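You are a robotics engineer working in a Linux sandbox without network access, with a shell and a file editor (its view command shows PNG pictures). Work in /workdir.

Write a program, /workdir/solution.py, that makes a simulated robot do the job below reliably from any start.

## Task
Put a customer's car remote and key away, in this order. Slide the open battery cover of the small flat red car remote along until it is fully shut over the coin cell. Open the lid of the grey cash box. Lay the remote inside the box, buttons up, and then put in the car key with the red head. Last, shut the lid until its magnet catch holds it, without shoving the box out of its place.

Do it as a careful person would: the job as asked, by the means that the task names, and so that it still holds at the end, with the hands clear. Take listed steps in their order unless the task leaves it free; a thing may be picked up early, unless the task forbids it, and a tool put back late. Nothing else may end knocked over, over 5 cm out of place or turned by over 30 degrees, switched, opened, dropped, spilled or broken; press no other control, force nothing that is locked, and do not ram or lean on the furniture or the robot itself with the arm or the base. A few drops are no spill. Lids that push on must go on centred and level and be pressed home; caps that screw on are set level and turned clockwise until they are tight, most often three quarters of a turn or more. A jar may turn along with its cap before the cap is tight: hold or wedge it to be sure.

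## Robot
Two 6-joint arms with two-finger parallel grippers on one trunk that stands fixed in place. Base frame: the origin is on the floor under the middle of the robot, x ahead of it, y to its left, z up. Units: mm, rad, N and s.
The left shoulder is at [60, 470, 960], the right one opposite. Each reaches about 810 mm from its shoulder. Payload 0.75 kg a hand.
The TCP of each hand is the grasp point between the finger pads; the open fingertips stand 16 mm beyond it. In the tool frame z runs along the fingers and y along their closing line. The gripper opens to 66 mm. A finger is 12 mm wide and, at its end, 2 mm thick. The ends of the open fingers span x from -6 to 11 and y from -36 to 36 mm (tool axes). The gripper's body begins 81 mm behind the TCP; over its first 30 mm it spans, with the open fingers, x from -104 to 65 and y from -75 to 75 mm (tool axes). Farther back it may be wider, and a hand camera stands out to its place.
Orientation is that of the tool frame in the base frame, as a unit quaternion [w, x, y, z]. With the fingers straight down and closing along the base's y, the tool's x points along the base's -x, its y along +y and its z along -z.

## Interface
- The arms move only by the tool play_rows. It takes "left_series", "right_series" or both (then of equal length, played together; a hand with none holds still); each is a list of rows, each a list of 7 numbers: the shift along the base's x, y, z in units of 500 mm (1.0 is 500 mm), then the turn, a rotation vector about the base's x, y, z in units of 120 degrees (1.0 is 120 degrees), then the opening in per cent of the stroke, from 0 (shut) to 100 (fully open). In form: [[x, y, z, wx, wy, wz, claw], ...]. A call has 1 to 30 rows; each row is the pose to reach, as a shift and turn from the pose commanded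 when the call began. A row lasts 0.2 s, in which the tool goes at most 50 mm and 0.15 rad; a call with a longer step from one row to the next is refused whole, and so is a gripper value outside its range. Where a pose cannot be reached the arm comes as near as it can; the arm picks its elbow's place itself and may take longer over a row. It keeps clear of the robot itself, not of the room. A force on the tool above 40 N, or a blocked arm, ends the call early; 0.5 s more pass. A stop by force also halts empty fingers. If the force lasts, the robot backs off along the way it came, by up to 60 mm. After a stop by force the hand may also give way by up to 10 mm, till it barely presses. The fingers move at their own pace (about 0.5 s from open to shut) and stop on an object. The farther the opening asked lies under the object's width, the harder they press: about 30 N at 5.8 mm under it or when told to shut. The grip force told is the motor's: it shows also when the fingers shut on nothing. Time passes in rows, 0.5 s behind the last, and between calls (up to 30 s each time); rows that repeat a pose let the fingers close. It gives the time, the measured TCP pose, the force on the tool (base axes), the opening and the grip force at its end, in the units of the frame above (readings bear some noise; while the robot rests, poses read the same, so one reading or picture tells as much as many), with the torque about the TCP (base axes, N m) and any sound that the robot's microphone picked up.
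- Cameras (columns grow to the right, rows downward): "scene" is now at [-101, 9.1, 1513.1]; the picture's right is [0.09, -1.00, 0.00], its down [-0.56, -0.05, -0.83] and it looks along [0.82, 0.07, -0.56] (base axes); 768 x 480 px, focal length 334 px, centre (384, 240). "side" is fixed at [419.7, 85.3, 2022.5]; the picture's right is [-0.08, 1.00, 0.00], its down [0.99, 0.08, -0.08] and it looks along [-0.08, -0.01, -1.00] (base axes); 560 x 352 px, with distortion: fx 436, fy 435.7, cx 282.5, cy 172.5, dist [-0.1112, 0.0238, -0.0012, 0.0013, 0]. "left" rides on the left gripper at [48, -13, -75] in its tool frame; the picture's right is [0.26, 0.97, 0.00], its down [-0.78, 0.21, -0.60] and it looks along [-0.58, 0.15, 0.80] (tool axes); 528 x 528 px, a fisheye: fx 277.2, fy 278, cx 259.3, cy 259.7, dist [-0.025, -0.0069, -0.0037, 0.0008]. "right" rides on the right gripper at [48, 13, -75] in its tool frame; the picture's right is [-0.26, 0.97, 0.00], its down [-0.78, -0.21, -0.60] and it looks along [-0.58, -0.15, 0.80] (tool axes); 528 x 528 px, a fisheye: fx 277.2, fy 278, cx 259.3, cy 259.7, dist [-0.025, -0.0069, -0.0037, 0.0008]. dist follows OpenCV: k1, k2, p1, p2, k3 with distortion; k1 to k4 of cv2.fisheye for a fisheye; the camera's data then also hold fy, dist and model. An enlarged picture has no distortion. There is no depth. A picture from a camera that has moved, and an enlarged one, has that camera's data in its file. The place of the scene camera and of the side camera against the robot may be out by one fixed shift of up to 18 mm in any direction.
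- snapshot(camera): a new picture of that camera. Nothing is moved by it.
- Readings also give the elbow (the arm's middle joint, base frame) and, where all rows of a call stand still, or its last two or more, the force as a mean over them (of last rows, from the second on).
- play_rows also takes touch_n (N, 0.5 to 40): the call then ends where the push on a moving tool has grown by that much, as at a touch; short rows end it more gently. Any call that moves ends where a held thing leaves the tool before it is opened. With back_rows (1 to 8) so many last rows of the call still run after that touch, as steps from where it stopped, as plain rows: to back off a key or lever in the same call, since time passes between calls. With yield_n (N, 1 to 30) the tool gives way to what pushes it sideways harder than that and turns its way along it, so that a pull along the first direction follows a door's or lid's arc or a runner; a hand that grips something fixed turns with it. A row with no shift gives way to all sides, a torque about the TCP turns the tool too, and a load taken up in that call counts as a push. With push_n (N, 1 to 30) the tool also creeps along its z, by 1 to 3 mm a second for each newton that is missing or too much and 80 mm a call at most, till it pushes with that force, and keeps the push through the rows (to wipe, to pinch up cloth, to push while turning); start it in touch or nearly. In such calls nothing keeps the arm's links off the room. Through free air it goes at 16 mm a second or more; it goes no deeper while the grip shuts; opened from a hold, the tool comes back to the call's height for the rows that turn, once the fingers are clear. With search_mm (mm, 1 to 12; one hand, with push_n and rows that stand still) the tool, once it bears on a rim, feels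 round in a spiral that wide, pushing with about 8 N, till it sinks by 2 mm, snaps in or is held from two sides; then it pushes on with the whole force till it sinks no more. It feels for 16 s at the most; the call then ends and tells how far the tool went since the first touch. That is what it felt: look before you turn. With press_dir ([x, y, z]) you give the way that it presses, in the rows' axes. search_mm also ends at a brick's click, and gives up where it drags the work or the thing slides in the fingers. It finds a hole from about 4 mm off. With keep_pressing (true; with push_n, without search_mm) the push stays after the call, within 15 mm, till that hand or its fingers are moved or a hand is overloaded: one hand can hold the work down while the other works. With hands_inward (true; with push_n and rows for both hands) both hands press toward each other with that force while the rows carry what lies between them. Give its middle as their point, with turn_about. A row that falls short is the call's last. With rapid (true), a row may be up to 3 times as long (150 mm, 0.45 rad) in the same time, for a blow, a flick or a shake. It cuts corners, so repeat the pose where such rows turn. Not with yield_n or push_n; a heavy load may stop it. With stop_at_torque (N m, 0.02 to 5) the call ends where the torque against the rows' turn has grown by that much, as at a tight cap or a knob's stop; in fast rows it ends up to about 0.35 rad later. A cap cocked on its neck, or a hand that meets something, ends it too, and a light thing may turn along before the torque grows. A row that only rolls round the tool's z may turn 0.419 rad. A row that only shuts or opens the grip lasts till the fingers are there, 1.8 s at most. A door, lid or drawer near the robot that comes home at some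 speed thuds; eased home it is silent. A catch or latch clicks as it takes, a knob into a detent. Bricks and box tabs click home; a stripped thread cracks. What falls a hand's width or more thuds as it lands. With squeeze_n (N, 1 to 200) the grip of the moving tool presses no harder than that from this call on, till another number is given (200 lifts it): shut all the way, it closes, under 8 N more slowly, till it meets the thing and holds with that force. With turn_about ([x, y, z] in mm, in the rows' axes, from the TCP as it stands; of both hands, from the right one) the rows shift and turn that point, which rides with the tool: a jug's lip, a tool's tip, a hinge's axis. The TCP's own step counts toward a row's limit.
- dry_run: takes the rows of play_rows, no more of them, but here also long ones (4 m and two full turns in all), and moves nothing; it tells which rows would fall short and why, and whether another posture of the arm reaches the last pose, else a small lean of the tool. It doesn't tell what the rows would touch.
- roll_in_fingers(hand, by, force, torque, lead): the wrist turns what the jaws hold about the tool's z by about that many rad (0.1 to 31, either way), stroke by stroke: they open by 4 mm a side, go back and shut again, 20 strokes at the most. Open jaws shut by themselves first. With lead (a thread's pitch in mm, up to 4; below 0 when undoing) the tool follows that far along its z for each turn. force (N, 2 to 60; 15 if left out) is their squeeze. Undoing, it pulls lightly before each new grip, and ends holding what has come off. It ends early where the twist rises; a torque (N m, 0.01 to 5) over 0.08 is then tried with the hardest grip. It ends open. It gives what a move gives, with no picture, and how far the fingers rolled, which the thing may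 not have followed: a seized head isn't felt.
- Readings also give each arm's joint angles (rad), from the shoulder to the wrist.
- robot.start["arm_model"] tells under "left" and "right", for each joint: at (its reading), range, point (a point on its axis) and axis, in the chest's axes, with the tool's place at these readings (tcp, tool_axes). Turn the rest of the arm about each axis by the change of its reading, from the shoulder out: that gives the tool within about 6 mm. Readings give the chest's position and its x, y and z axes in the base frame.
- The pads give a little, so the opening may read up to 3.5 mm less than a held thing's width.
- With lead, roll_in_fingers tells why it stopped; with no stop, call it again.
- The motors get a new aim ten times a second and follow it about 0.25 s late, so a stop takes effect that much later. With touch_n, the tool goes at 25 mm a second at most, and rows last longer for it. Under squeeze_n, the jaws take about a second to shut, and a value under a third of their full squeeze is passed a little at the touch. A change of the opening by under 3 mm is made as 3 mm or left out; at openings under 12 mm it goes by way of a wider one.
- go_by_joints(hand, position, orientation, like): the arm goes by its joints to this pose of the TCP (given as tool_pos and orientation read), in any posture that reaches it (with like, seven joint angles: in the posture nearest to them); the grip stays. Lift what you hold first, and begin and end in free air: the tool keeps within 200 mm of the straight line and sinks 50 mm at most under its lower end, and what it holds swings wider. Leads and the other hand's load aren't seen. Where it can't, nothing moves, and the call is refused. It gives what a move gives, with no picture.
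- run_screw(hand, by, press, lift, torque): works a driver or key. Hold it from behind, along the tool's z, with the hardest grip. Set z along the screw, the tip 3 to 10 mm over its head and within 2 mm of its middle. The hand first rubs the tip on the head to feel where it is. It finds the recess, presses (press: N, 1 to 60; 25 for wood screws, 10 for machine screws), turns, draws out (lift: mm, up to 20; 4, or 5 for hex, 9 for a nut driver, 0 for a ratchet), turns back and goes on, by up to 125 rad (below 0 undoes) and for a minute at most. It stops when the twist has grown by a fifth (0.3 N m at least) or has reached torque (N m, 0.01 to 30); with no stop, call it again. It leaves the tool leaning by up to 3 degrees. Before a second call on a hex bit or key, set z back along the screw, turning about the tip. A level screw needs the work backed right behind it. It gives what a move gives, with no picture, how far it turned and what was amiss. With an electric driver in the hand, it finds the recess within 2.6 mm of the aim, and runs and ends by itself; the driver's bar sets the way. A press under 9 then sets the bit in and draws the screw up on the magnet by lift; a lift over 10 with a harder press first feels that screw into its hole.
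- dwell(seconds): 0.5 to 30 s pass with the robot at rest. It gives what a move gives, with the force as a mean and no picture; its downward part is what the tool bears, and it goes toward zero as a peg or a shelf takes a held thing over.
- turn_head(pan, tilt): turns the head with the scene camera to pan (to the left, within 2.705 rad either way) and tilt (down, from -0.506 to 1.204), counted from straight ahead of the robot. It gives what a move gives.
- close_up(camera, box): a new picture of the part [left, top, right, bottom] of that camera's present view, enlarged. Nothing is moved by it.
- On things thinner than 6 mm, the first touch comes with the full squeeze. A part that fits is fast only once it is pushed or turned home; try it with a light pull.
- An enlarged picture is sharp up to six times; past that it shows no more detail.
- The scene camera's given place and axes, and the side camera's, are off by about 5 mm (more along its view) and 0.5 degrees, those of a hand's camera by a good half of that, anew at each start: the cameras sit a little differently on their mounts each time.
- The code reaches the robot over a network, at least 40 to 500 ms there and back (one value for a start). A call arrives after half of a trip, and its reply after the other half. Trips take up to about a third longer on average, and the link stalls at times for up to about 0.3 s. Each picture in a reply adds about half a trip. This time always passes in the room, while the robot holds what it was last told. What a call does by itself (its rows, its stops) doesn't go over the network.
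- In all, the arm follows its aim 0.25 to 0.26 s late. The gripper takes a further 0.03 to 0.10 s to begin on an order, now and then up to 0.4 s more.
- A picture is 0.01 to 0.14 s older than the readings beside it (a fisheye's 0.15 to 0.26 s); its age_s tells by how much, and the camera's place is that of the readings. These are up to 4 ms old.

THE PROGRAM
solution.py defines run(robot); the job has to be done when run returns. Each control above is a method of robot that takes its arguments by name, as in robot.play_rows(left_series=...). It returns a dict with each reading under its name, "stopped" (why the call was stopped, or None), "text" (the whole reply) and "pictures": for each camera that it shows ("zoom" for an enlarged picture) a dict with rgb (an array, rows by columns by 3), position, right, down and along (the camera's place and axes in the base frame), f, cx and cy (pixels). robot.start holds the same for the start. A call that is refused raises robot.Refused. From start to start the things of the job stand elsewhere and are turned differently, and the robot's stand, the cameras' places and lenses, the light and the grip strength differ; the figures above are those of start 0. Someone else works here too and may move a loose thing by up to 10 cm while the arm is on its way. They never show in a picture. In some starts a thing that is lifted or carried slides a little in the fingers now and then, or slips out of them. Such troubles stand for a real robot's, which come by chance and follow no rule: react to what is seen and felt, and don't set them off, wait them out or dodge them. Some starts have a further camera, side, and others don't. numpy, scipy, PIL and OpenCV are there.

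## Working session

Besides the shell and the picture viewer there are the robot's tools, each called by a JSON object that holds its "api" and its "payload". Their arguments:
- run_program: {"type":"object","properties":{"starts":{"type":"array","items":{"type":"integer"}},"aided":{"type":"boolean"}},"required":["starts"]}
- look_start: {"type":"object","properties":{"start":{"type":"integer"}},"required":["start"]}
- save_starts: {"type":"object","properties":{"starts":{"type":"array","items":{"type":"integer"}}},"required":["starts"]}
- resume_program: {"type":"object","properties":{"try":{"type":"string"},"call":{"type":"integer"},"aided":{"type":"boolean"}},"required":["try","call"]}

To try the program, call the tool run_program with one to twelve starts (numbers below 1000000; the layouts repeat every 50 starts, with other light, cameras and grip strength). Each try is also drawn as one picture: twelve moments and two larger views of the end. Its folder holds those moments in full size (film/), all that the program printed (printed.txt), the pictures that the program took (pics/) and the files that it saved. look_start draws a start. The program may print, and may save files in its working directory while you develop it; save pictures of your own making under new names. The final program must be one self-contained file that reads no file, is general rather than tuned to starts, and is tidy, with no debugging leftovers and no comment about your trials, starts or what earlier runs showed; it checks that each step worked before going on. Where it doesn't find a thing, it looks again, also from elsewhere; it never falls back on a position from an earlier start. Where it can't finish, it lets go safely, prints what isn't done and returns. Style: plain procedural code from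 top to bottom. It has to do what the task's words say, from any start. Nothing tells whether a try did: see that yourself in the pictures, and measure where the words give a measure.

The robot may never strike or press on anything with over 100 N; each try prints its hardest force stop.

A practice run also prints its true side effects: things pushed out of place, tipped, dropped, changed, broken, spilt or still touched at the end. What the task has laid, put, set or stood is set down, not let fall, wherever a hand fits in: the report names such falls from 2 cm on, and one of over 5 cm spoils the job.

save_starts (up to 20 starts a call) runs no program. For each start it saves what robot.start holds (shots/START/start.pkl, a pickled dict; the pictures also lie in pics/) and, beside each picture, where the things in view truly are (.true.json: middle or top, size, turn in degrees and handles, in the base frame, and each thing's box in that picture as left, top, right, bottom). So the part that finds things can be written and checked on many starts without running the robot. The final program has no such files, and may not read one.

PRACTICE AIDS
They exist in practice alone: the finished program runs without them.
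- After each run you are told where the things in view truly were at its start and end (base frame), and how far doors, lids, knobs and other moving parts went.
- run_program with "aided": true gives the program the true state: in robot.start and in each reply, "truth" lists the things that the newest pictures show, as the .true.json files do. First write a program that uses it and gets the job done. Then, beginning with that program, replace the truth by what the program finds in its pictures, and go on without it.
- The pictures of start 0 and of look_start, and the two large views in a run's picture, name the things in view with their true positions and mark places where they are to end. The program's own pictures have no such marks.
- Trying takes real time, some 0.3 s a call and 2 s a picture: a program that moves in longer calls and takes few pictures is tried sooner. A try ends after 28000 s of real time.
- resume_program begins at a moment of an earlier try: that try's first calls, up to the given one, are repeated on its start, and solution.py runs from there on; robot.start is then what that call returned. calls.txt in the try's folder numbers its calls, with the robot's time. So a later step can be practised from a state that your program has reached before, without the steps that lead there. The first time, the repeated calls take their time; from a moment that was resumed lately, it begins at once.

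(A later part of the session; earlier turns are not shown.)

{"api": "run_program", "payload": {"starts": [438,402,406,409,413,416,420,425,431,437,441,446]}}

```text
start 438: the program ran to its end; ended at 418 s after 181 calls; force stops 0; side effects: none; picture: runs/082_start438/film.png
truly, at the start (base frame, mm): red car remote battery cover middle [384.0, -207.0, 894.0], slid to 24.0 (shut 0.0, open 24.0); cash box lid middle [445.0, -29.0, 956.0], turned to -0.0 degrees (shut 0.0, open 105.0); red car remote middle [384.0, -209.0, 886.0], turned -161.0 degrees; car key middle [346.0, 129.0, 883.0], turned -140.0 degrees; blister pack middle [450.0, 470.0, 884.0], turned -87.0 degrees; blister pack middle [450.0, 560.0, 884.0], turned -90.0 degrees; blister pack middle [451.0, 379.0, 884.0], turned -88.0 degrees; red car remote unlock button middle [367.0, -189.0, 896.0], slid to -0.0 (shut 0.0, open 2.0); red car remote lock button middle [385.0, -183.0, 896.0], slid to -0.0 (shut 0.0, open 2.0); coin cell middle [391.0, -230.0, 890.0], turned -161.0 degrees; cash box middle [445.0, -31.0, 906.0], turned -167.0 degrees; access card middle [497.0, -318.0, 883.0], turned -91.0 degrees; card tray middle [530.0, -370.0, 886.0], turned -90.0 degrees; access card middle [563.0, -318.0, 883.0], turned -90.0 degrees
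truly, at the end (base frame, mm): red car remote battery cover middle [447.0, 3.0, 898.0], slid to 0.0 (shut 0.0, open 24.0); cash box lid middle [448.0, -26.0, 956.0], turned to -0.0 degrees (shut 0.0, open 105.0); red car remote middle [468.0, 10.0, 890.0], turned 109.0 degrees; car key middle [398.0, -32.0, 887.0], turned 90.0 degrees; blister pack middle [450.0, 470.0, 884.0], turned -87.0 degrees; blister pack middle [450.0, 560.0, 884.0], turned -90.0 degrees; blister pack middle [451.0, 379.0, 884.0], turned -88.0 degrees; access card middle [497.0, -422.0, 883.0], turned -91.0 degrees; card tray middle [530.0, -370.0, 886.0], turned -90.0 degrees; access card middle [497.0, -318.0, 883.0], turned -91.0 degrees; access card middle [563.0, -422.0, 883.0], turned -89.0 degrees; battery pack middle [520.0, -670.0, 906.0], turned -82.0 degrees; access card middle [563.0, -318.0, 883.0], turned -90.0 degrees; battery pack middle [510.0, -780.0, 906.0], turned -95.0 degrees
truly, parts that move: red car remote battery cover slides from 0 (shut) to 24 (open) mm: 24 at the start, -0 to 24 on the way, 0 at the end; cash box lid turns from 0 (shut) to 105 (open) degrees: -0 at the start, -0 to 105 on the way, -0 at the end; red car remote unlock button slides from 0 (shut) to 2 (open) mm: -0 at the start, -0 to -0 on the way, -0 at the end; red car remote lock button slides from 0 (shut) to 2 (open) mm: -0 at the start, -0 to -0 on the way, -0 at the end; label printer print button slides from 0 (shut) to 2 (open) mm: -0 at the start, -0 to -0 on the way, -0 at the end; electronics bench cards drawer slides from 0 (shut) to 330 (open) mm: 0 at the start, 0 to 0 on the way, 0 at the end; label printer lid turns from 0 (shut) to 100 (open) degrees: -0 at the start, -0 to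 -0 on the way, -0 at the end

start 402: the program ran to its end; ended at 492 s after 199 calls; force stops 0; side effects: none; picture: runs/082_start402/film.png
truly, at the start (base frame, mm): red car remote battery cover middle [361.0, -207.0, 894.0], slid to 24.0 (shut 0.0, open 24.0); cash box lid middle [420.0, -5.0, 956.0], turned to -0.0 degrees (shut 0.0, open 105.0); red car remote middle [362.0, -206.0, 886.0], turned -51.0 degrees; cash box top [421.0, -7.0, 884.0], turned -144.0 degrees; car key middle [369.0, 221.0, 883.0], turned 24.0 degrees; blister pack middle [450.0, 469.0, 884.0], turned -87.0 degrees; blister pack middle [451.0, 559.0, 884.0], turned -91.0 degrees; blister pack middle [451.0, 379.0, 884.0], turned -88.0 degrees; access card middle [497.0, -422.0, 883.0], turned -91.0 degrees; red car remote unlock button middle [349.0, -228.0, 896.0], slid to -0.0 (shut 0.0, open 2.0); red car remote lock button middle [337.0, -214.0, 896.0], slid to -0.0 (shut 0.0, open 2.0); access card middle [497.0, -318.0, 883.0], turned -91.0 degrees; card tray middle [530.0, -370.0, 886.0], turned -90.0 degrees; access card middle [563.0, -422.0, 883.0], turned -89.0 degrees; battery pack middle [520.0, -670.0, 906.0], turned -82.0 degrees; coin cell middle [379.0, -192.0, 890.0], turned -51.0 degrees
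truly, at the end (base frame, mm): red car remote battery cover middle [387.0, -54.0, 898.0], slid to 0.0 (shut 0.0, open 24.0); cash box lid middle [420.0, -8.0, 956.0], turned to -0.0 degrees (shut 0.0, open 105.0); red car remote middle [389.0, -31.0, 890.0], turned 174.0 degrees; cash box top [422.0, -10.0, 884.0], turned -145.0 degrees; car key middle [464.0, 25.0, 887.0], turned 94.0 degrees; blister pack middle [450.0, 469.0, 884.0], turned -87.0 degrees; blister pack middle [451.0, 559.0, 884.0], turned -91.0 degrees; blister pack middle [451.0, 379.0, 884.0], turned -88.0 degrees; access card middle [497.0, -422.0, 883.0], turned -91.0 degrees; access card middle [497.0, -318.0, 883.0], turned -91.0 degrees; card tray middle [530.0, -370.0, 886.0], turned -90.0 degrees; access card middle [563.0, -422.0, 883.0], turned -89.0 degrees; battery pack middle [520.0, -670.0, 906.0], turned -82.0 degrees; access card middle [563.0, -318.0, 883.0], turned -90.0 degrees
truly, parts that move: red car remote battery cover slides from 0 (shut) to 24 (open) mm: 24 at the start, -0 to 24 on the way, 0 at the end; cash box lid turns from 0 (shut) to 105 (open) degrees: -0 at the start, -0 to 105 on the way, -0 at the end; red car remote unlock button slides from 0 (shut) to 2 (open) mm: -0 at the start, -0 to -0 on the way, -0 at the end; red car remote lock button slides from 0 (shut) to 2 (open) mm: -0 at the start, -0 to -0 on the way, -0 at the end; electronics bench cards drawer slides from 0 (shut) to 330 (open) mm: 0 at the start, 0 to 0 on the way, 0 at the end; label printer print button slides from 0 (shut) to 2 (open) mm: -0 at the start, -0 to -0 on the way, -0 at the end; label printer lid turns from 0 (shut) to 100 (open) degrees: -0 at the start, -0 to -0 on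 the way, -0 at the end

start 406: the program ran to its end; ended at 441 s after 194 calls; force stops 0; side effects: none; picture: runs/082_start406/film.png
truly, at the start (base frame, mm): red car remote battery cover middle [445.0, -147.0, 894.0], slid to 24.0 (shut 0.0, open 24.0); cash box lid middle [518.0, 80.0, 956.0], turned to -0.0 degrees (shut 0.0, open 105.0); red car remote middle [446.0, -147.0, 886.0], turned -84.0 degrees; car key middle [399.0, 161.0, 883.0], turned 99.0 degrees; blister pack middle [451.0, 429.0, 884.0], turned -88.0 degrees; blister pack middle [450.0, 519.0, 884.0], turned -87.0 degrees; blister pack middle [451.0, 609.0, 884.0], turned -91.0 degrees; access card middle [497.0, -372.0, 883.0], turned -91.0 degrees; battery pack middle [520.0, -620.0, 906.0], turned -82.0 degrees; card tray middle [530.0, -320.0, 886.0], turned -90.0 degrees; access card middle [563.0, -372.0, 883.0], turned -89.0 degrees; access card middle [497.0, -268.0, 883.0], turned -91.0 degrees; battery pack middle [510.0, -730.0, 906.0], turned -95.0 degrees; red car remote unlock button middle [423.0, -159.0, 896.0], slid to -0.0 (shut 0.0, open 2.0); access card middle [563.0, -268.0, 883.0], turned -90.0 degrees; red car remote lock button middle [421.0, -140.0, 896.0], slid to -0.0 (shut 0.0, open 2.0)
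truly, at the end (base frame, mm): red car remote battery cover middle [572.0, 77.0, 898.0], slid to 0.0 (shut 0.0, open 24.0); cash box lid middle [526.0, 83.0, 956.0], turned to -0.0 degrees (shut 0.0, open 105.0); red car remote middle [560.0, 58.0, 890.0], turned -32.0 degrees; car key middle [520.0, 133.0, 887.0], turned -169.0 degrees; blister pack middle [451.0, 429.0, 884.0], turned -88.0 degrees; blister pack middle [450.0, 519.0, 884.0], turned -87.0 degrees; blister pack middle [451.0, 609.0, 884.0], turned -91.0 degrees; access card middle [497.0, -372.0, 883.0], turned -91.0 degrees; battery pack middle [520.0, -620.0, 906.0], turned -82.0 degrees; card tray middle [530.0, -320.0, 886.0], turned -90.0 degrees; access card middle [563.0, -372.0, 883.0], turned -89.0 degrees; access card middle [497.0, -268.0, 883.0], turned -91.0 degrees; battery pack middle [510.0, -730.0, 906.0], turned -95.0 degrees; access card middle [563.0, -268.0, 883.0], turned -90.0 degrees
truly, parts that move: red car remote battery cover slides from 0 (shut) to 24 (open) mm: 24 at the start, -0 to 24 on the way, 0 at the end; cash box lid turns from 0 (shut) to 105 (open) degrees: -0 at the start, -0 to 105 on the way, -0 at the end; red car remote unlock button slides from 0 (shut) to 2 (open) mm: -0 at the start, -0 to -0 on the way, -0 at the end; red car remote lock button slides from 0 (shut) to 2 (open) mm: -0 at the start, -0 to -0 on the way, -0 at the end; label printer print button slides from 0 (shut) to 2 (open) mm: -0 at the start, -0 to -0 on the way, -0 at the end; label printer lid turns from 0 (shut) to 100 (open) degrees: -0 at the start, -0 to -0 on the way, -0 at the end; electronics bench cards drawer slides from 0 (shut) to 330 (open) mm: 0 at the start, 0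 to 0 on the way, 0 at the end; heat sealer arm turns from 0 (shut) to 28 (open) degrees: -0 at the start, -0 to -0 on the way, -0 at the end

start 409: the program ran to its end; ended at 511 s after 238 calls; force stops 1, the hardest at 40 N; side effects: none; picture: runs/082_start409/film.png
truly, at the start (base frame, mm): red car remote battery cover middle [335.0, -114.0, 894.0], slid to 24.0 (shut 0.0, open 24.0); cash box lid middle [518.0, 30.0, 956.0], turned to -0.0 degrees (shut 0.0, open 105.0); red car remote middle [334.0, -114.0, 886.0], turned 73.0 degrees; car key middle [479.0, 245.0, 883.0], turned -80.0 degrees; blister pack middle [450.0, 469.0, 884.0], turned -87.0 degrees; blister pack middle [451.0, 559.0, 884.0], turned -91.0 degrees; blister pack middle [451.0, 379.0, 884.0], turned -88.0 degrees; access card middle [497.0, -422.0, 883.0], turned -91.0 degrees; access card middle [497.0, -318.0, 883.0], turned -91.0 degrees; card tray middle [530.0, -370.0, 886.0], turned -90.0 degrees; access card middle [563.0, -422.0, 883.0], turned -89.0 degrees; battery pack middle [520.0, -670.0, 906.0], turned -82.0 degrees; access card middle [563.0, -318.0, 883.0], turned -90.0 degrees; red car remote lock button middle [354.0, -130.0, 896.0], slid to -0.0 (shut 0.0, open 2.0); red car remote unlock button middle [360.0, -112.0, 896.0], slid to -0.0 (shut 0.0, open 2.0)
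truly, at the end (base frame, mm): red car remote battery cover middle [537.0, -7.0, 898.0], slid to 0.0 (shut 0.0, open 24.0); cash box lid middle [516.0, 26.0, 956.0], turned to -0.0 degrees (shut 0.0, open 105.0); red car remote middle [515.0, -7.0, 890.0], turned -90.0 degrees; car key middle [511.0, 63.0, 887.0], turned -89.0 degrees; blister pack middle [450.0, 469.0, 884.0], turned -87.0 degrees; blister pack middle [451.0, 379.0, 884.0], turned -88.0 degrees; blister pack middle [451.0, 559.0, 884.0], turned -91.0 degrees; access card middle [497.0, -422.0, 883.0], turned -91.0 degrees; access card middle [497.0, -318.0, 883.0], turned -91.0 degrees; card tray middle [530.0, -370.0, 886.0], turned -90.0 degrees; access card middle [563.0, -422.0, 883.0], turned -89.0 degrees; battery pack middle [520.0, -670.0, 906.0], turned -82.0 degrees; access card middle [563.0, -318.0, 883.0], turned -90.0 degrees
truly, parts that move: red car remote battery cover slides from 0 (shut) to 24 (open) mm: 24 at the start, 0 to 24 on the way, 0 at the end; cash box lid turns from 0 (shut) to 105 (open) degrees: -0 at the start, -0 to 105 on the way, -0 at the end; red car remote lock button slides from 0 (shut) to 2 (open) mm: -0 at the start, -0 to -0 on the way, -0 at the end; red car remote unlock button slides from 0 (shut) to 2 (open) mm: -0 at the start, -0 to -0 on the way, -0 at the end; label printer print button slides from 0 (shut) to 2 (open) mm: -0 at the start, -0 to -0 on the way, -0 at the end; electronics bench cards drawer slides from 0 (shut) to 330 (open) mm: 0 at the start, 0 to 0 on the way, 0 at the end; label printer lid turns from 0 (shut) to 100 (open) degrees: -0 at the start, -0 to -0 on the way, -0 at the end; heat sealer arm turns from 0 (shut) to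 28 (open) degrees: -0 at the start, -0 to -0 on the way, -0 at the end

start 413: the program ran to its end; ended at 523 s after 226 calls; force stops 0; side effects: none; picture: runs/082_start413/film.png
truly, at the start (base frame, mm): red car remote battery cover middle [352.0, -131.0, 894.0], slid to 24.0 (shut 0.0, open 24.0); cash box lid middle [437.0, 76.0, 956.0], turned to -0.0 degrees (shut 0.0, open 105.0); red car remote middle [351.0, -132.0, 886.0], turned 133.0 degrees; cash box top [436.0, 74.0, 884.0], turned 156.0 degrees; car key middle [368.0, 342.0, 883.0], turned -127.0 degrees; access card middle [497.0, -372.0, 883.0], turned -91.0 degrees; cash box middle [436.0, 74.0, 906.0], turned 156.0 degrees; battery pack middle [520.0, -620.0, 906.0], turned -82.0 degrees; card tray middle [530.0, -320.0, 886.0], turned -90.0 degrees; access card middle [563.0, -372.0, 883.0], turned -89.0 degrees; access card middle [497.0, -268.0, 883.0], turned -91.0 degrees; battery pack middle [510.0, -730.0, 906.0], turned -95.0 degrees; coin cell middle [335.0, -147.0, 890.0], turned 133.0 degrees; blister pack middle [451.0, 429.0, 884.0], turned -88.0 degrees; access card middle [563.0, -268.0, 883.0], turned -90.0 degrees; red car remote lock button middle [375.0, -122.0, 896.0], slid to -0.0 (shut 0.0, open 2.0)
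truly, at the end (base frame, mm): red car remote battery cover middle [379.0, 72.0, 898.0], slid to 0.0 (shut 0.0, open 24.0); cash box lid middle [433.0, 73.0, 956.0], turned to -0.0 degrees (shut 0.0, open 105.0); red car remote middle [388.0, 93.0, 890.0], turned 157.0 degrees; cash box top [432.0, 71.0, 884.0], turned 156.0 degrees; car key middle [475.0, 72.0, 887.0], turned -24.0 degrees; blister pack middle [451.0, 429.0, 884.0], turned -88.0 degrees; blister pack middle [450.0, 519.0, 884.0], turned -87.0 degrees; blister pack middle [451.0, 609.0, 884.0], turned -91.0 degrees; access card middle [497.0, -372.0, 883.0], turned -91.0 degrees; battery pack middle [520.0, -620.0, 906.0], turned -82.0 degrees; card tray middle [530.0, -320.0, 886.0], turned -90.0 degrees; access card middle [563.0, -372.0, 883.0], turned -89.0 degrees; access card middle [497.0, -268.0, 883.0], turned -91.0 degrees; battery pack middle [510.0, -730.0, 906.0], turned -95.0 degrees; access card middle [563.0, -268.0, 883.0], turned -90.0 degrees
truly, parts that move: red car remote battery cover slides from 0 (shut) to 24 (open) mm: 24 at the start, 0 to 24 on the way, 0 at the end; cash box lid turns from 0 (shut) to 105 (open) degrees: -0 at the start, -0 to 105 on the way, -0 at the end; red car remote lock button slides from 0 (shut) to 2 (open) mm: -0 at the start, -0 to -0 on the way, -0 at the end; red car remote unlock button slides from 0 (shut) to 2 (open) mm: -0 at the start, -0 to -0 on the way, -0 at the end; label printer print button slides from 0 (shut) to 2 (open) mm: -0 at the start, -0 to -0 on the way, -0 at the end; electronics bench cards drawer slides from 0 (shut) to 330 (open) mm: 0 at the start, 0 to 0 on the way, 0 at the end; heat sealer arm turns from 0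 (shut) to 28 (open) degrees: -0 at the start, -0 to -0 on the way, -0 at the end; label printer lid turns from 0 (shut) to 100 (open) degrees: -0 at the start, -0 to -0 on the way, -0 at the end

start 416: the program ran to its end; ended at 418 s after 173 calls; force stops 0; side effects: none; picture: runs/082_start416/film.png
truly, at the start (base frame, mm): red car remote battery cover middle [364.0, -124.0, 894.0], slid to 24.0 (shut 0.0, open 24.0); cash box lid middle [455.0, 99.0, 956.0], turned to -0.0 degrees (shut 0.0, open 105.0); red car remote middle [363.0, -124.0, 886.0], turned 82.0 degrees; car key middle [383.0, 279.0, 883.0], turned -28.0 degrees; blister pack middle [451.0, 429.0, 884.0], turned -88.0 degrees; blister pack middle [450.0, 519.0, 884.0], turned -87.0 degrees; blister pack middle [451.0, 609.0, 884.0], turned -91.0 degrees; access card middle [497.0, -372.0, 883.0], turned -91.0 degrees; battery pack middle [520.0, -620.0, 906.0], turned -82.0 degrees; card tray middle [530.0, -320.0, 886.0], turned -90.0 degrees; access card middle [563.0, -372.0, 883.0], turned -89.0 degrees; access card middle [497.0, -268.0, 883.0], turned -91.0 degrees; battery pack middle [510.0, -730.0, 906.0], turned -95.0 degrees; access card middle [563.0, -268.0, 883.0], turned -90.0 degrees; red car remote lock button middle [385.0, -137.0, 896.0], slid to -0.0 (shut 0.0, open 2.0); coin cell middle [341.0, -121.0, 890.0], turned 82.0 degrees
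truly, at the end (base frame, mm): red car remote battery cover middle [418.0, 87.0, 898.0], slid to 0.0 (shut 0.0, open 24.0); cash box lid middle [460.0, 99.0, 956.0], turned to -0.0 degrees (shut 0.0, open 105.0); red car remote middle [424.0, 109.0, 890.0], turned 163.0 degrees; cash box top [461.0, 101.0, 884.0], turned -16.0 degrees; car key middle [506.0, 88.0, 887.0], turned -16.0 degrees; blister pack middle [450.0, 519.0, 884.0], turned -87.0 degrees; blister pack middle [451.0, 429.0, 884.0], turned -88.0 degrees; blister pack middle [451.0, 609.0, 884.0], turned -91.0 degrees; access card middle [497.0, -372.0, 883.0], turned -91.0 degrees; battery pack middle [520.0, -620.0, 906.0], turned -82.0 degrees; card tray middle [530.0, -320.0, 886.0], turned -90.0 degrees; access card middle [563.0, -372.0, 883.0], turned -89.0 degrees; access card middle [497.0, -268.0, 883.0], turned -91.0 degrees; battery pack middle [510.0, -730.0, 906.0], turned -95.0 degrees; access card middle [563.0, -268.0, 883.0], turned -90.0 degrees; red car remote unlock button middle [422.0, 135.0, 900.0], slid to -0.0 (shut 0.0, open 2.0)
truly, parts that move: red car remote battery cover slides from 0 (shut) to 24 (open) mm: 24 at the start, -0 to 24 on the way, 0 at the end; cash box lid turns from 0 (shut) to 105 (open) degrees: -0 at the start, -0 to 105 on the way, -0 at the end; red car remote lock button slides from 0 (shut) to 2 (open) mm: -0 at the start, -0 to -0 on the way, -0 at the end; red car remote unlock button slides from 0 (shut) to 2 (open) mm: -0 at the start, -0 to -0 on the way, -0 at the end; label printer print button slides from 0 (shut) to 2 (open) mm: -0 at the start, -0 to -0 on the way, -0 at the end; electronics bench cards drawer slides from 0 (shut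) to 330 (open) mm: 0 at the start, 0 to 0 on the way, 0 at the end; label printer lid turns from 0 (shut) to 100 (open) degrees: -0 at the start, -0 to -0 on the way, -0 at the end

start 420: the program ran to its end; ended at 345 s after 167 calls; force stops 0; side effects: none; picture: runs/082_start420/film.png
truly, at the start (base frame, mm): red car remote battery cover middle [382.0, -150.0, 894.0], slid to 24.0 (shut 0.0, open 24.0); cash box lid middle [410.0, 32.0, 956.0], turned to -0.0 degrees (shut 0.0, open 105.0); red car remote middle [380.0, -150.0, 886.0], turned 90.0 degrees; car key middle [587.0, 314.0, 883.0], turned 95.0 degrees; blister pack middle [451.0, 429.0, 884.0], turned -88.0 degrees; blister pack middle [450.0, 519.0, 884.0], turned -87.0 degrees; blister pack middle [451.0, 609.0, 884.0], turned -91.0 degrees; access card middle [497.0, -372.0, 883.0], turned -91.0 degrees; battery pack middle [520.0, -620.0, 906.0], turned -82.0 degrees; card tray middle [530.0, -320.0, 886.0], turned -90.0 degrees; access card middle [563.0, -372.0, 883.0], turned -89.0 degrees; access card middle [497.0, -268.0, 883.0], turned -91.0 degrees; red car remote lock button middle [404.0, -159.0, 896.0], slid to -0.0 (shut 0.0, open 2.0); battery pack middle [510.0, -730.0, 906.0], turned -95.0 degrees; coin cell middle [358.0, -150.0, 890.0], turned 90.0 degrees; access card middle [563.0, -268.0, 883.0], turned -90.0 degrees
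truly, at the end (base frame, mm): red car remote battery cover middle [369.0, 44.0, 898.0], slid to 0.0 (shut 0.0, open 24.0); cash box lid middle [412.0, 30.0, 956.0], turned to -0.0 degrees (shut 0.0, open 105.0); red car remote middle [384.0, 60.0, 890.0], turned 137.0 degrees; car key middle [445.0, -8.0, 887.0], turned 136.0 degrees; blister pack middle [451.0, 429.0, 884.0], turned -88.0 degrees; blister pack middle [450.0, 519.0, 884.0], turned -87.0 degrees; blister pack middle [451.0, 609.0, 884.0], turned -91.0 degrees; access card middle [497.0, -372.0, 883.0], turned -91.0 degrees; battery pack middle [520.0, -620.0, 906.0], turned -82.0 degrees; card tray middle [530.0, -320.0, 886.0], turned -90.0 degrees; access card middle [563.0, -372.0, 883.0], turned -89.0 degrees; access card middle [497.0, -268.0, 883.0], turned -91.0 degrees; battery pack middle [510.0, -730.0, 906.0], turned -95.0 degrees; access card middle [563.0, -268.0, 883.0], turned -90.0 degrees
truly, parts that move: red car remote battery cover slides from 0 (shut) to 24 (open) mm: 24 at the start, -0 to 24 on the way, 0 at the end; cash box lid turns from 0 (shut) to 105 (open) degrees: -0 at the start, -0 to 105 on the way, -0 at the end; red car remote lock button slides from 0 (shut) to 2 (open) mm: -0 at the start, -0 to -0 on the way, -0 at the end; red car remote unlock button slides from 0 (shut) to 2 (open) mm: -0 at the start, -0 to -0 on the way, -0 at the end; electronics bench cards drawer slides from 0 (shut) to 330 (open) mm: 0 at the start, 0 to 0 on the way, 0 at the end; label printer print button slides from 0 (shut) to 2 (open) mm: -0 at the start, -0 to -0 on the way, -0 at the end; heat sealer arm turns from 0 (shut) to 28 (open) degrees: -0 at the start, -0 to -0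 on the way, -0 at the end; label printer lid turns from 0 (shut) to 100 (open) degrees: -0 at the start, -0 to -0 on the way, -0 at the end

start 425: the program ran to its end; ended at 318 s after 147 calls; force stops 0; side effects: none; picture: runs/082_start425/film.png
truly, at the start (base frame, mm): red car remote battery cover middle [405.0, -154.0, 894.0], slid to 24.0 (shut 0.0, open 24.0); cash box lid middle [408.0, 68.0, 956.0], turned to -0.0 degrees (shut 0.0, open 105.0); red car remote middle [406.0, -155.0, 886.0], turned -148.0 degrees; car key middle [434.0, 342.0, 883.0], turned -92.0 degrees; blister pack middle [451.0, 429.0, 884.0], turned -88.0 degrees; blister pack middle [450.0, 519.0, 884.0], turned -87.0 degrees; blister pack middle [451.0, 609.0, 884.0], turned -91.0 degrees; access card middle [497.0, -372.0, 883.0], turned -91.0 degrees; battery pack middle [520.0, -620.0, 906.0], turned -82.0 degrees; card tray middle [530.0, -320.0, 886.0], turned -90.0 degrees; access card middle [563.0, -372.0, 883.0], turned -89.0 degrees; access card middle [497.0, -268.0, 883.0], turned -91.0 degrees; coin cell middle [417.0, -174.0, 890.0], turned -148.0 degrees; battery pack middle [510.0, -730.0, 906.0], turned -95.0 degrees; red car remote unlock button middle [385.0, -140.0, 896.0], slid to -0.0 (shut 0.0, open 2.0); access card middle [563.0, -268.0, 883.0], turned -90.0 degrees
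truly, at the end (base frame, mm): red car remote battery cover middle [400.0, 91.0, 898.0], slid to 0.0 (shut 0.0, open 24.0); cash box lid middle [414.0, 70.0, 956.0], turned to -0.0 degrees (shut 0.0, open 105.0); red car remote middle [422.0, 97.0, 890.0], turned 104.0 degrees; cash box top [414.0, 68.0, 884.0], turned -175.0 degrees; car key middle [366.0, 62.0, 887.0], turned -75.0 degrees; blister pack middle [450.0, 519.0, 884.0], turned -87.0 degrees; blister pack middle [451.0, 429.0, 884.0], turned -88.0 degrees; blister pack middle [451.0, 609.0, 884.0], turned -91.0 degrees; access card middle [497.0, -372.0, 883.0], turned -91.0 degrees; battery pack middle [520.0, -620.0, 906.0], turned -82.0 degrees; card tray middle [530.0, -320.0, 886.0], turned -90.0 degrees; access card middle [563.0, -372.0, 883.0], turned -89.0 degrees; access card middle [497.0, -268.0, 883.0], turned -91.0 degrees; battery pack middle [510.0, -730.0, 906.0], turned -95.0 degrees; access card middle [563.0, -268.0, 883.0], turned -90.0 degrees
truly, parts that move: red car remote battery cover slides from 0 (shut) to 24 (open) mm: 24 at the start, -0 to 24 on the way, 0 at the end; cash box lid turns from 0 (shut) to 105 (open) degrees: -0 at the start, -0 to 105 on the way, -0 at the end; red car remote unlock button slides from 0 (shut) to 2 (open) mm: -0 at the start, -0 to -0 on the way, -0 at the end; red car remote lock button slides from 0 (shut) to 2 (open) mm: -0 at the start, -0 to -0 on the way, -0 at the end; label printer print button slides from 0 (shut) to 2 (open) mm: -0 at the start, -0 to -0 on the way, -0 at the end; electronics bench cards drawer slides from 0 (shut) to 330 (open) mm: 0 at the start, 0 to 0 on the way, 0 at the end; label printer lid turns from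 0 (shut) to 100 (open) degrees: -0 at the start, -0 to -0 on the way, -0 at the end; heat sealer arm turns from 0 (shut) to 28 (open) degrees: -0 at the start, -0 to -0 on the way, -0 at the end

start 431: the program ran to its end; ended at 816 s after 360 calls; force stops 0; side effects: none; picture: runs/082_start431/film.png
truly, at the start (base frame, mm): red car remote battery cover middle [421.0, -81.0, 894.0], slid to 24.0 (shut 0.0, open 24.0); cash box lid middle [478.0, 97.0, 956.0], turned to -0.0 degrees (shut 0.0, open 105.0); red car remote middle [422.0, -82.0, 886.0], turned -112.0 degrees; car key middle [344.0, 342.0, 883.0], turned 114.0 degrees; blister pack middle [451.0, 429.0, 884.0], turned -88.0 degrees; blister pack middle [450.0, 519.0, 884.0], turned -87.0 degrees; blister pack middle [451.0, 609.0, 884.0], turned -91.0 degrees; access card middle [497.0, -372.0, 883.0], turned -91.0 degrees; battery pack middle [520.0, -620.0, 906.0], turned -82.0 degrees; card tray middle [530.0, -320.0, 886.0], turned -90.0 degrees; access card middle [563.0, -372.0, 883.0], turned -89.0 degrees; access card middle [497.0, -268.0, 883.0], turned -91.0 degrees; battery pack middle [510.0, -730.0, 906.0], turned -95.0 degrees; access card middle [563.0, -268.0, 883.0], turned -90.0 degrees
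truly, at the end (base frame, mm): red car remote battery cover middle [488.0, 82.0, 898.0], slid to 0.0 (shut 0.0, open 24.0); cash box lid middle [482.0, 102.0, 956.0], turned to -0.0 degrees (shut 0.0, open 105.0); red car remote middle [484.0, 60.0, 890.0], turned -11.0 degrees; car key middle [481.0, 166.0, 887.0], turned 169.0 degrees; blister pack middle [451.0, 429.0, 884.0], turned -88.0 degrees; blister pack middle [450.0, 519.0, 884.0], turned -87.0 degrees; blister pack middle [451.0, 609.0, 884.0], turned -91.0 degrees; access card middle [497.0, -372.0, 883.0], turned -91.0 degrees; battery pack middle [520.0, -620.0, 906.0], turned -82.0 degrees; card tray middle [530.0, -320.0, 886.0], turned -90.0 degrees; access card middle [563.0, -372.0, 883.0], turned -89.0 degrees; access card middle [497.0, -268.0, 883.0], turned -91.0 degrees; battery pack middle [510.0, -730.0, 906.0], turned -95.0 degrees; access card middle [563.0, -268.0, 883.0], turned -90.0 degrees
truly, parts that move: red car remote battery cover slides from 0 (shut) to 24 (open) mm: 24 at the start, -0 to 24 on the way, 0 at the end; cash box lid turns from 0 (shut) to 105 (open) degrees: -0 at the start, -0 to 105 on the way, -0 at the end; red car remote lock button slides from 0 (shut) to 2 (open) mm: -0 at the start, -0 to -0 on the way, -0 at the end; red car remote unlock button slides from 0 (shut) to 2 (open) mm: -0 at the start, -0 to -0 on the way, -0 at the end; label printer print button slides from 0 (shut) to 2 (open) mm: -0 at the start, -0 to -0 on the way, -0 at the end; electronics bench cards drawer slides from 0 (shut) to 330 (open) mm: 0 at the start, 0 to 0 on the way, 0 at the end; label printer lid turns from 0 (shut) to 100 (open) degrees: -0 at the start, -0 to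 -0 on the way, -0 at the end; heat sealer arm turns from 0 (shut) to 28 (open) degrees: -0 at the start, -0 to -0 on the way, -0 at the end

start 437: the program ran to its end; ended at 361 s after 166 calls; force stops 0; side effects: none; picture: runs/082_start437/film.png
truly, at the start (base frame, mm): red car remote battery cover middle [339.0, -178.0, 894.0], slid to 24.0 (shut 0.0, open 24.0); cash box lid middle [481.0, -17.0, 956.0], turned to -0.0 degrees (shut 0.0, open 105.0); red car remote middle [338.0, -179.0, 886.0], turned 149.0 degrees; car key middle [425.0, 216.0, 883.0], turned 102.0 degrees; blister pack middle [451.0, 509.0, 884.0], turned -91.0 degrees; blister pack middle [450.0, 419.0, 884.0], turned -87.0 degrees; access card middle [497.0, -472.0, 883.0], turned -91.0 degrees; blister pack middle [451.0, 329.0, 884.0], turned -88.0 degrees; access card middle [497.0, -368.0, 883.0], turned -91.0 degrees; card tray middle [530.0, -420.0, 886.0], turned -90.0 degrees; access card middle [563.0, -472.0, 883.0], turned -89.0 degrees; coin cell middle [327.0, -198.0, 890.0], turned 149.0 degrees; access card middle [563.0, -368.0, 883.0], turned -90.0 degrees; red car remote lock button middle [359.0, -163.0, 896.0], slid to -0.0 (shut 0.0, open 2.0); red car remote unlock button middle [342.0, -154.0, 896.0], slid to -0.0 (shut 0.0, open 2.0); battery pack middle [520.0, -720.0, 906.0], turned -82.0 degrees
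truly, at the end (base frame, mm): red car remote battery cover middle [476.0, -76.0, 898.0], slid to 0.0 (shut 0.0, open 24.0); cash box lid middle [484.0, -14.0, 956.0], turned to -0.0 degrees (shut 0.0, open 105.0); red car remote middle [482.0, -55.0, 890.0], turned 164.0 degrees; cash box top [486.0, -14.0, 884.0], turned -96.0 degrees; car key middle [480.0, 35.0, 887.0], turned -177.0 degrees; blister pack middle [451.0, 509.0, 884.0], turned -91.0 degrees; blister pack middle [450.0, 419.0, 884.0], turned -87.0 degrees; access card middle [497.0, -472.0, 883.0], turned -91.0 degrees; blister pack middle [451.0, 329.0, 884.0], turned -88.0 degrees; access card middle [497.0, -368.0, 883.0], turned -91.0 degrees; card tray middle [530.0, -420.0, 886.0], turned -90.0 degrees; access card middle [563.0, -472.0, 883.0], turned -89.0 degrees; access card middle [563.0, -368.0, 883.0], turned -90.0 degrees; battery pack middle [520.0, -720.0, 906.0], turned -82.0 degrees; key record middle [450.0, 780.0, 880.0], its own corners [[336.0, 648.0, 880.0], [545.0, 633.0, 880.0], [564.0, 912.0, 880.0], [355.0, 927.0, 880.0]], 100% lying open
truly, parts that move: red car remote battery cover slides from 0 (shut) to 24 (open) mm: 24 at the start, -0 to 24 on the way, 0 at the end; cash box lid turns from 0 (shut) to 105 (open) degrees: -0 at the start, -0 to 105 on the way, -0 at the end; red car remote lock button slides from 0 (shut) to 2 (open) mm: -0 at the start, -0 to -0 on the way, -0 at the end; red car remote unlock button slides from 0 (shut) to 2 (open) mm: -0 at the start, -0 to -0 on the way, -0 at the end; label printer print button slides from 0 (shut) to 2 (open) mm: -0 at the start, -0 to -0 on the way, -0 at the end; electronics bench cards drawer slides from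 0 (shut) to 330 (open) mm: 0 at the start, 0 to 0 on the way, 0 at the end; heat sealer arm turns from 0 (shut) to 28 (open) degrees: -0 at the start, -0 to -0 on the way, -0 at the end; label printer lid turns from 0 (shut) to 100 (open) degrees: -0 at the start, -0 to -0 on the way, -0 at the end

start 441: the program ran to its end; ended at 382 s after 181 calls; force stops 0; side effects: none; picture: runs/082_start441/film.png
truly, at the start (base frame, mm): red car remote battery cover middle [382.0, -150.0, 894.0], slid to 24.0 (shut 0.0, open 24.0); cash box lid middle [465.0, -17.0, 956.0], turned to -0.0 degrees (shut 0.0, open 105.0); red car remote middle [380.0, -150.0, 886.0], turned 90.0 degrees; car key middle [449.0, 197.0, 883.0], turned 44.0 degrees; blister pack middle [451.0, 429.0, 884.0], turned -88.0 degrees; blister pack middle [450.0, 519.0, 884.0], turned -87.0 degrees; blister pack middle [451.0, 609.0, 884.0], turned -91.0 degrees; coin cell middle [358.0, -150.0, 890.0], turned 90.0 degrees; red car remote lock button middle [404.0, -159.0, 896.0], slid to -0.0 (shut 0.0, open 2.0); red car remote unlock button middle [404.0, -140.0, 896.0], slid to -0.0 (shut 0.0, open 2.0); cash box middle [465.0, -19.0, 906.0], turned 173.0 degrees; access card middle [497.0, -268.0, 883.0], turned -91.0 degrees
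truly, at the end (base frame, mm): red car remote battery cover middle [462.0, -1.0, 898.0], slid to 0.0 (shut 0.0, open 24.0); cash box lid middle [466.0, -14.0, 956.0], turned to -0.0 degrees (shut 0.0, open 105.0); red car remote middle [484.0, 1.0, 890.0], turned 94.0 degrees; car key middle [409.0, -13.0, 887.0], turned -86.0 degrees; blister pack middle [451.0, 429.0, 884.0], turned -88.0 degrees; blister pack middle [450.0, 519.0, 884.0], turned -87.0 degrees; blister pack middle [451.0, 609.0, 884.0], turned -91.0 degrees; access card middle [497.0, -372.0, 883.0], turned -91.0 degrees; battery pack middle [520.0, -620.0, 906.0], turned -82.0 degrees; card tray middle [530.0, -320.0, 886.0], turned -90.0 degrees; access card middle [563.0, -372.0, 883.0], turned -89.0 degrees; access card middle [497.0, -268.0, 883.0], turned -91.0 degrees; battery pack middle [510.0, -730.0, 906.0], turned -95.0 degrees; access card middle [563.0, -268.0, 883.0], turned -90.0 degrees
truly, parts that move: red car remote battery cover slides from 0 (shut) to 24 (open) mm: 24 at the start, -0 to 24 on the way, 0 at the end; cash box lid turns from 0 (shut) to 105 (open) degrees: -0 at the start, -0 to 105 on the way, -0 at the end; red car remote lock button slides from 0 (shut) to 2 (open) mm: -0 at the start, -0 to -0 on the way, -0 at the end; red car remote unlock button slides from 0 (shut) to 2 (open) mm: -0 at the start, -0 to -0 on the way, -0 at the end; electronics bench cards drawer slides from 0 (shut) to 330 (open) mm: 0 at the start, 0 to 0 on the way, 0 at the end; label printer print button slides from 0 (shut) to 2 (open) mm: -0 at the start, -0 to -0 on the way, -0 at the end; label printer lid turns from 0 (shut) to 100 (open) degrees: -0 at the start, -0 to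 -0 on the way, -0 at the end; heat sealer arm turns from 0 (shut) to 28 (open) degrees: -0 at the start, -0 to -0 on the way, -0 at the end

start 446: the program ran to its end; ended at 401 s after 186 calls; force stops 1, the hardest at 40 N; side effects: none; picture: runs/082_start446/film.png
truly, at the start (base frame, mm): red car remote battery cover middle [346.0, -251.0, 894.0], slid to 24.0 (shut 0.0, open 24.0); cash box lid middle [455.0, -84.0, 956.0], turned to -0.0 degrees (shut 0.0, open 105.0); red car remote middle [347.0, -252.0, 886.0], turned -120.0 degrees; cash box top [455.0, -86.0, 884.0], turned -169.0 degrees; car key middle [529.0, 216.0, 883.0], turned -39.0 degrees; blister pack middle [451.0, 509.0, 884.0], turned -91.0 degrees; blister pack middle [450.0, 419.0, 884.0], turned -87.0 degrees; red car remote lock button middle [331.0, -232.0, 896.0], slid to -0.0 (shut 0.0, open 2.0); red car remote unlock button middle [321.0, -248.0, 896.0], slid to -0.0 (shut 0.0, open 2.0); coin cell middle [366.0, -263.0, 890.0], turned -120.0 degrees; blister pack middle [451.0, 329.0, 884.0], turned -88.0 degrees; cash box middle [455.0, -86.0, 906.0], turned -169.0 degrees; access card middle [497.0, -368.0, 883.0], turned -91.0 degrees; key record middle [450.0, 780.0, 880.0], its own corners [[336.0, 648.0, 880.0], [545.0, 633.0, 880.0], [564.0, 912.0, 880.0], [355.0, 927.0, 880.0]], 100% lying open
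truly, at the end (base frame, mm): red car remote battery cover middle [461.0, -73.0, 898.0], slid to 0.0 (shut 0.0, open 24.0); cash box lid middle [448.0, -79.0, 956.0], turned to -0.0 degrees (shut 0.0, open 105.0); red car remote middle [483.0, -71.0, 890.0], turned 95.0 degrees; car key middle [416.0, -110.0, 887.0], turned -68.0 degrees; blister pack middle [451.0, 509.0, 884.0], turned -91.0 degrees; blister pack middle [450.0, 419.0, 884.0], turned -87.0 degrees; access card middle [497.0, -472.0, 883.0], turned -91.0 degrees; blister pack middle [451.0, 329.0, 884.0], turned -88.0 degrees; access card middle [497.0, -368.0, 883.0], turned -91.0 degrees; card tray middle [530.0, -420.0, 886.0], turned -90.0 degrees; access card middle [563.0, -472.0, 883.0], turned -89.0 degrees; access card middle [563.0, -368.0, 883.0], turned -90.0 degrees; battery pack middle [520.0, -720.0, 906.0], turned -82.0 degrees; key record middle [450.0, 780.0, 880.0], its own corners [[336.0, 648.0, 880.0], [545.0, 633.0, 880.0], [564.0, 912.0, 880.0], [355.0, 927.0, 880.0]], 100% lying open
truly, parts that move: red car remote battery cover slides from 0 (shut) to 24 (open) mm: 24 at the start, 0 to 24 on the way, 0 at the end; cash box lid turns from 0 (shut) to 105 (open) degrees: -0 at the start, -0 to 105 on the way, -0 at the end; red car remote lock button slides from 0 (shut) to 2 (open) mm: -0 at the start, -0 to -0 on the way, -0 at the end; red car remote unlock button slides from 0 (shut) to 2 (open) mm: -0 at the start, -0 to -0 on the way, -0 at the end; label printer print button slides from 0 (shut) to 2 (open) mm: -0 at the start, -0 to -0 on the way, -0 at the end; electronics bench cards drawer slides from 0 (shut) to 330 (open) mm: 0 at the start, 0 to 0 on the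 way, 0 at the end; label printer lid turns from 0 (shut) to 100 (open) degrees: -0 at the start, -0 to -0 on the way, -0 at the end; heat sealer arm turns from 0 (shut) to 28 (open) degrees: -0 at the start, -0 to -0 on the way, -0 at the end
```

```bash
cd /workdir; for d in runs/082_*; do printf "%s:%s:%s " ${d##*start} "$(wc -c < $d/printed.txt)" "$(md5sum < $d/solution.py | cut -c1-6)"; done; echo; md5sum solution.py; python3 - <<'EOF'
import ast,re
s=open('solution.py').read(); t=ast.parse(s)
names=[n.name for n in t.body if isinstance(n,(ast.FunctionDef,ast.ClassDef))]
for n in t.body:
    if isinstance(n,ast.Assign):
        names+=[x.id for tg in n.targets for x in ast.walk(tg) if isinstance(x,ast.Name)]
    if isinstance(n,(ast.Import,ast.ImportFrom)): names+=[a.asname or a.name for a in n.names]
print('unused:',[n for n in names if len(re.findall(r'\b'+n+r'\b',s))<2 and n!='run'])
print('suspicious:',re.findall(r'(?i).*\b(?:truth|pickle|debug|trial|todo|imwrite)\b.*',s), 'open( calls:',len(re.findall(r'(?<![\w.])open\(',s)))
print(len(s.splitlines()),'lines')
EOF
grep -c . runs/082_start431/calls.txt; grep -il "left the tool\|stopped" runs/082_*/calls.txt | wc -l
```

```text
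402:0:0b7a08 406:0:0b7a08 409:0:0b7a08 413:0:0b7a08 416:0:0b7a08 420:0:0b7a08 425:0:0b7a08 431:0:0b7a08 437:0:0b7a08 438:0:0b7a08 441:0:0b7a08 446:0:0b7a08 
0b7a08eac63110acae6098ec9fb013a3  solution.py
unused: []
suspicious: [] open( calls: 0
1660 lines
360
0
```

View /workdir/runs/082_start431/film.png

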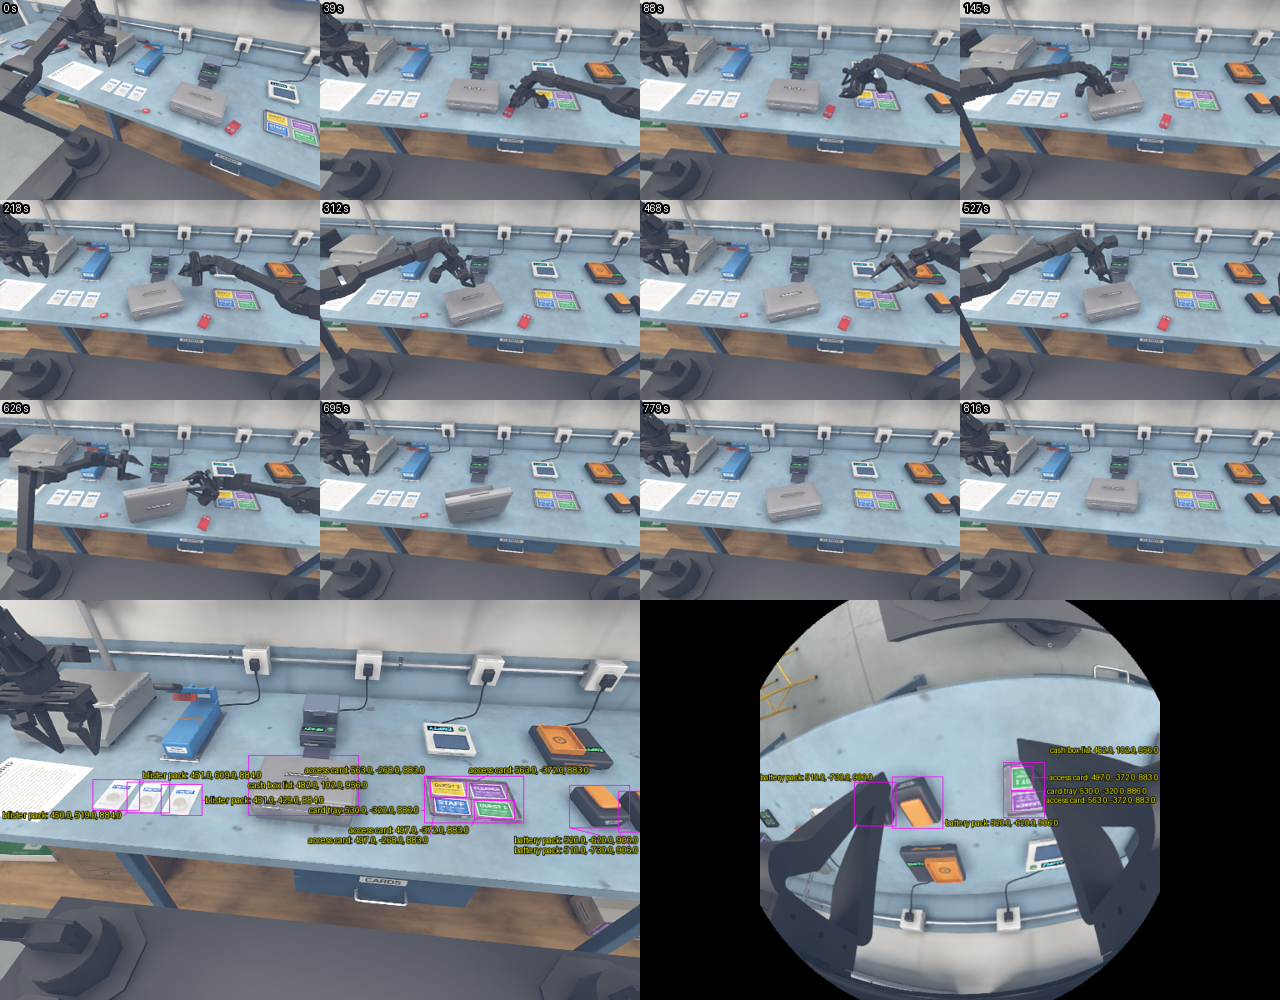

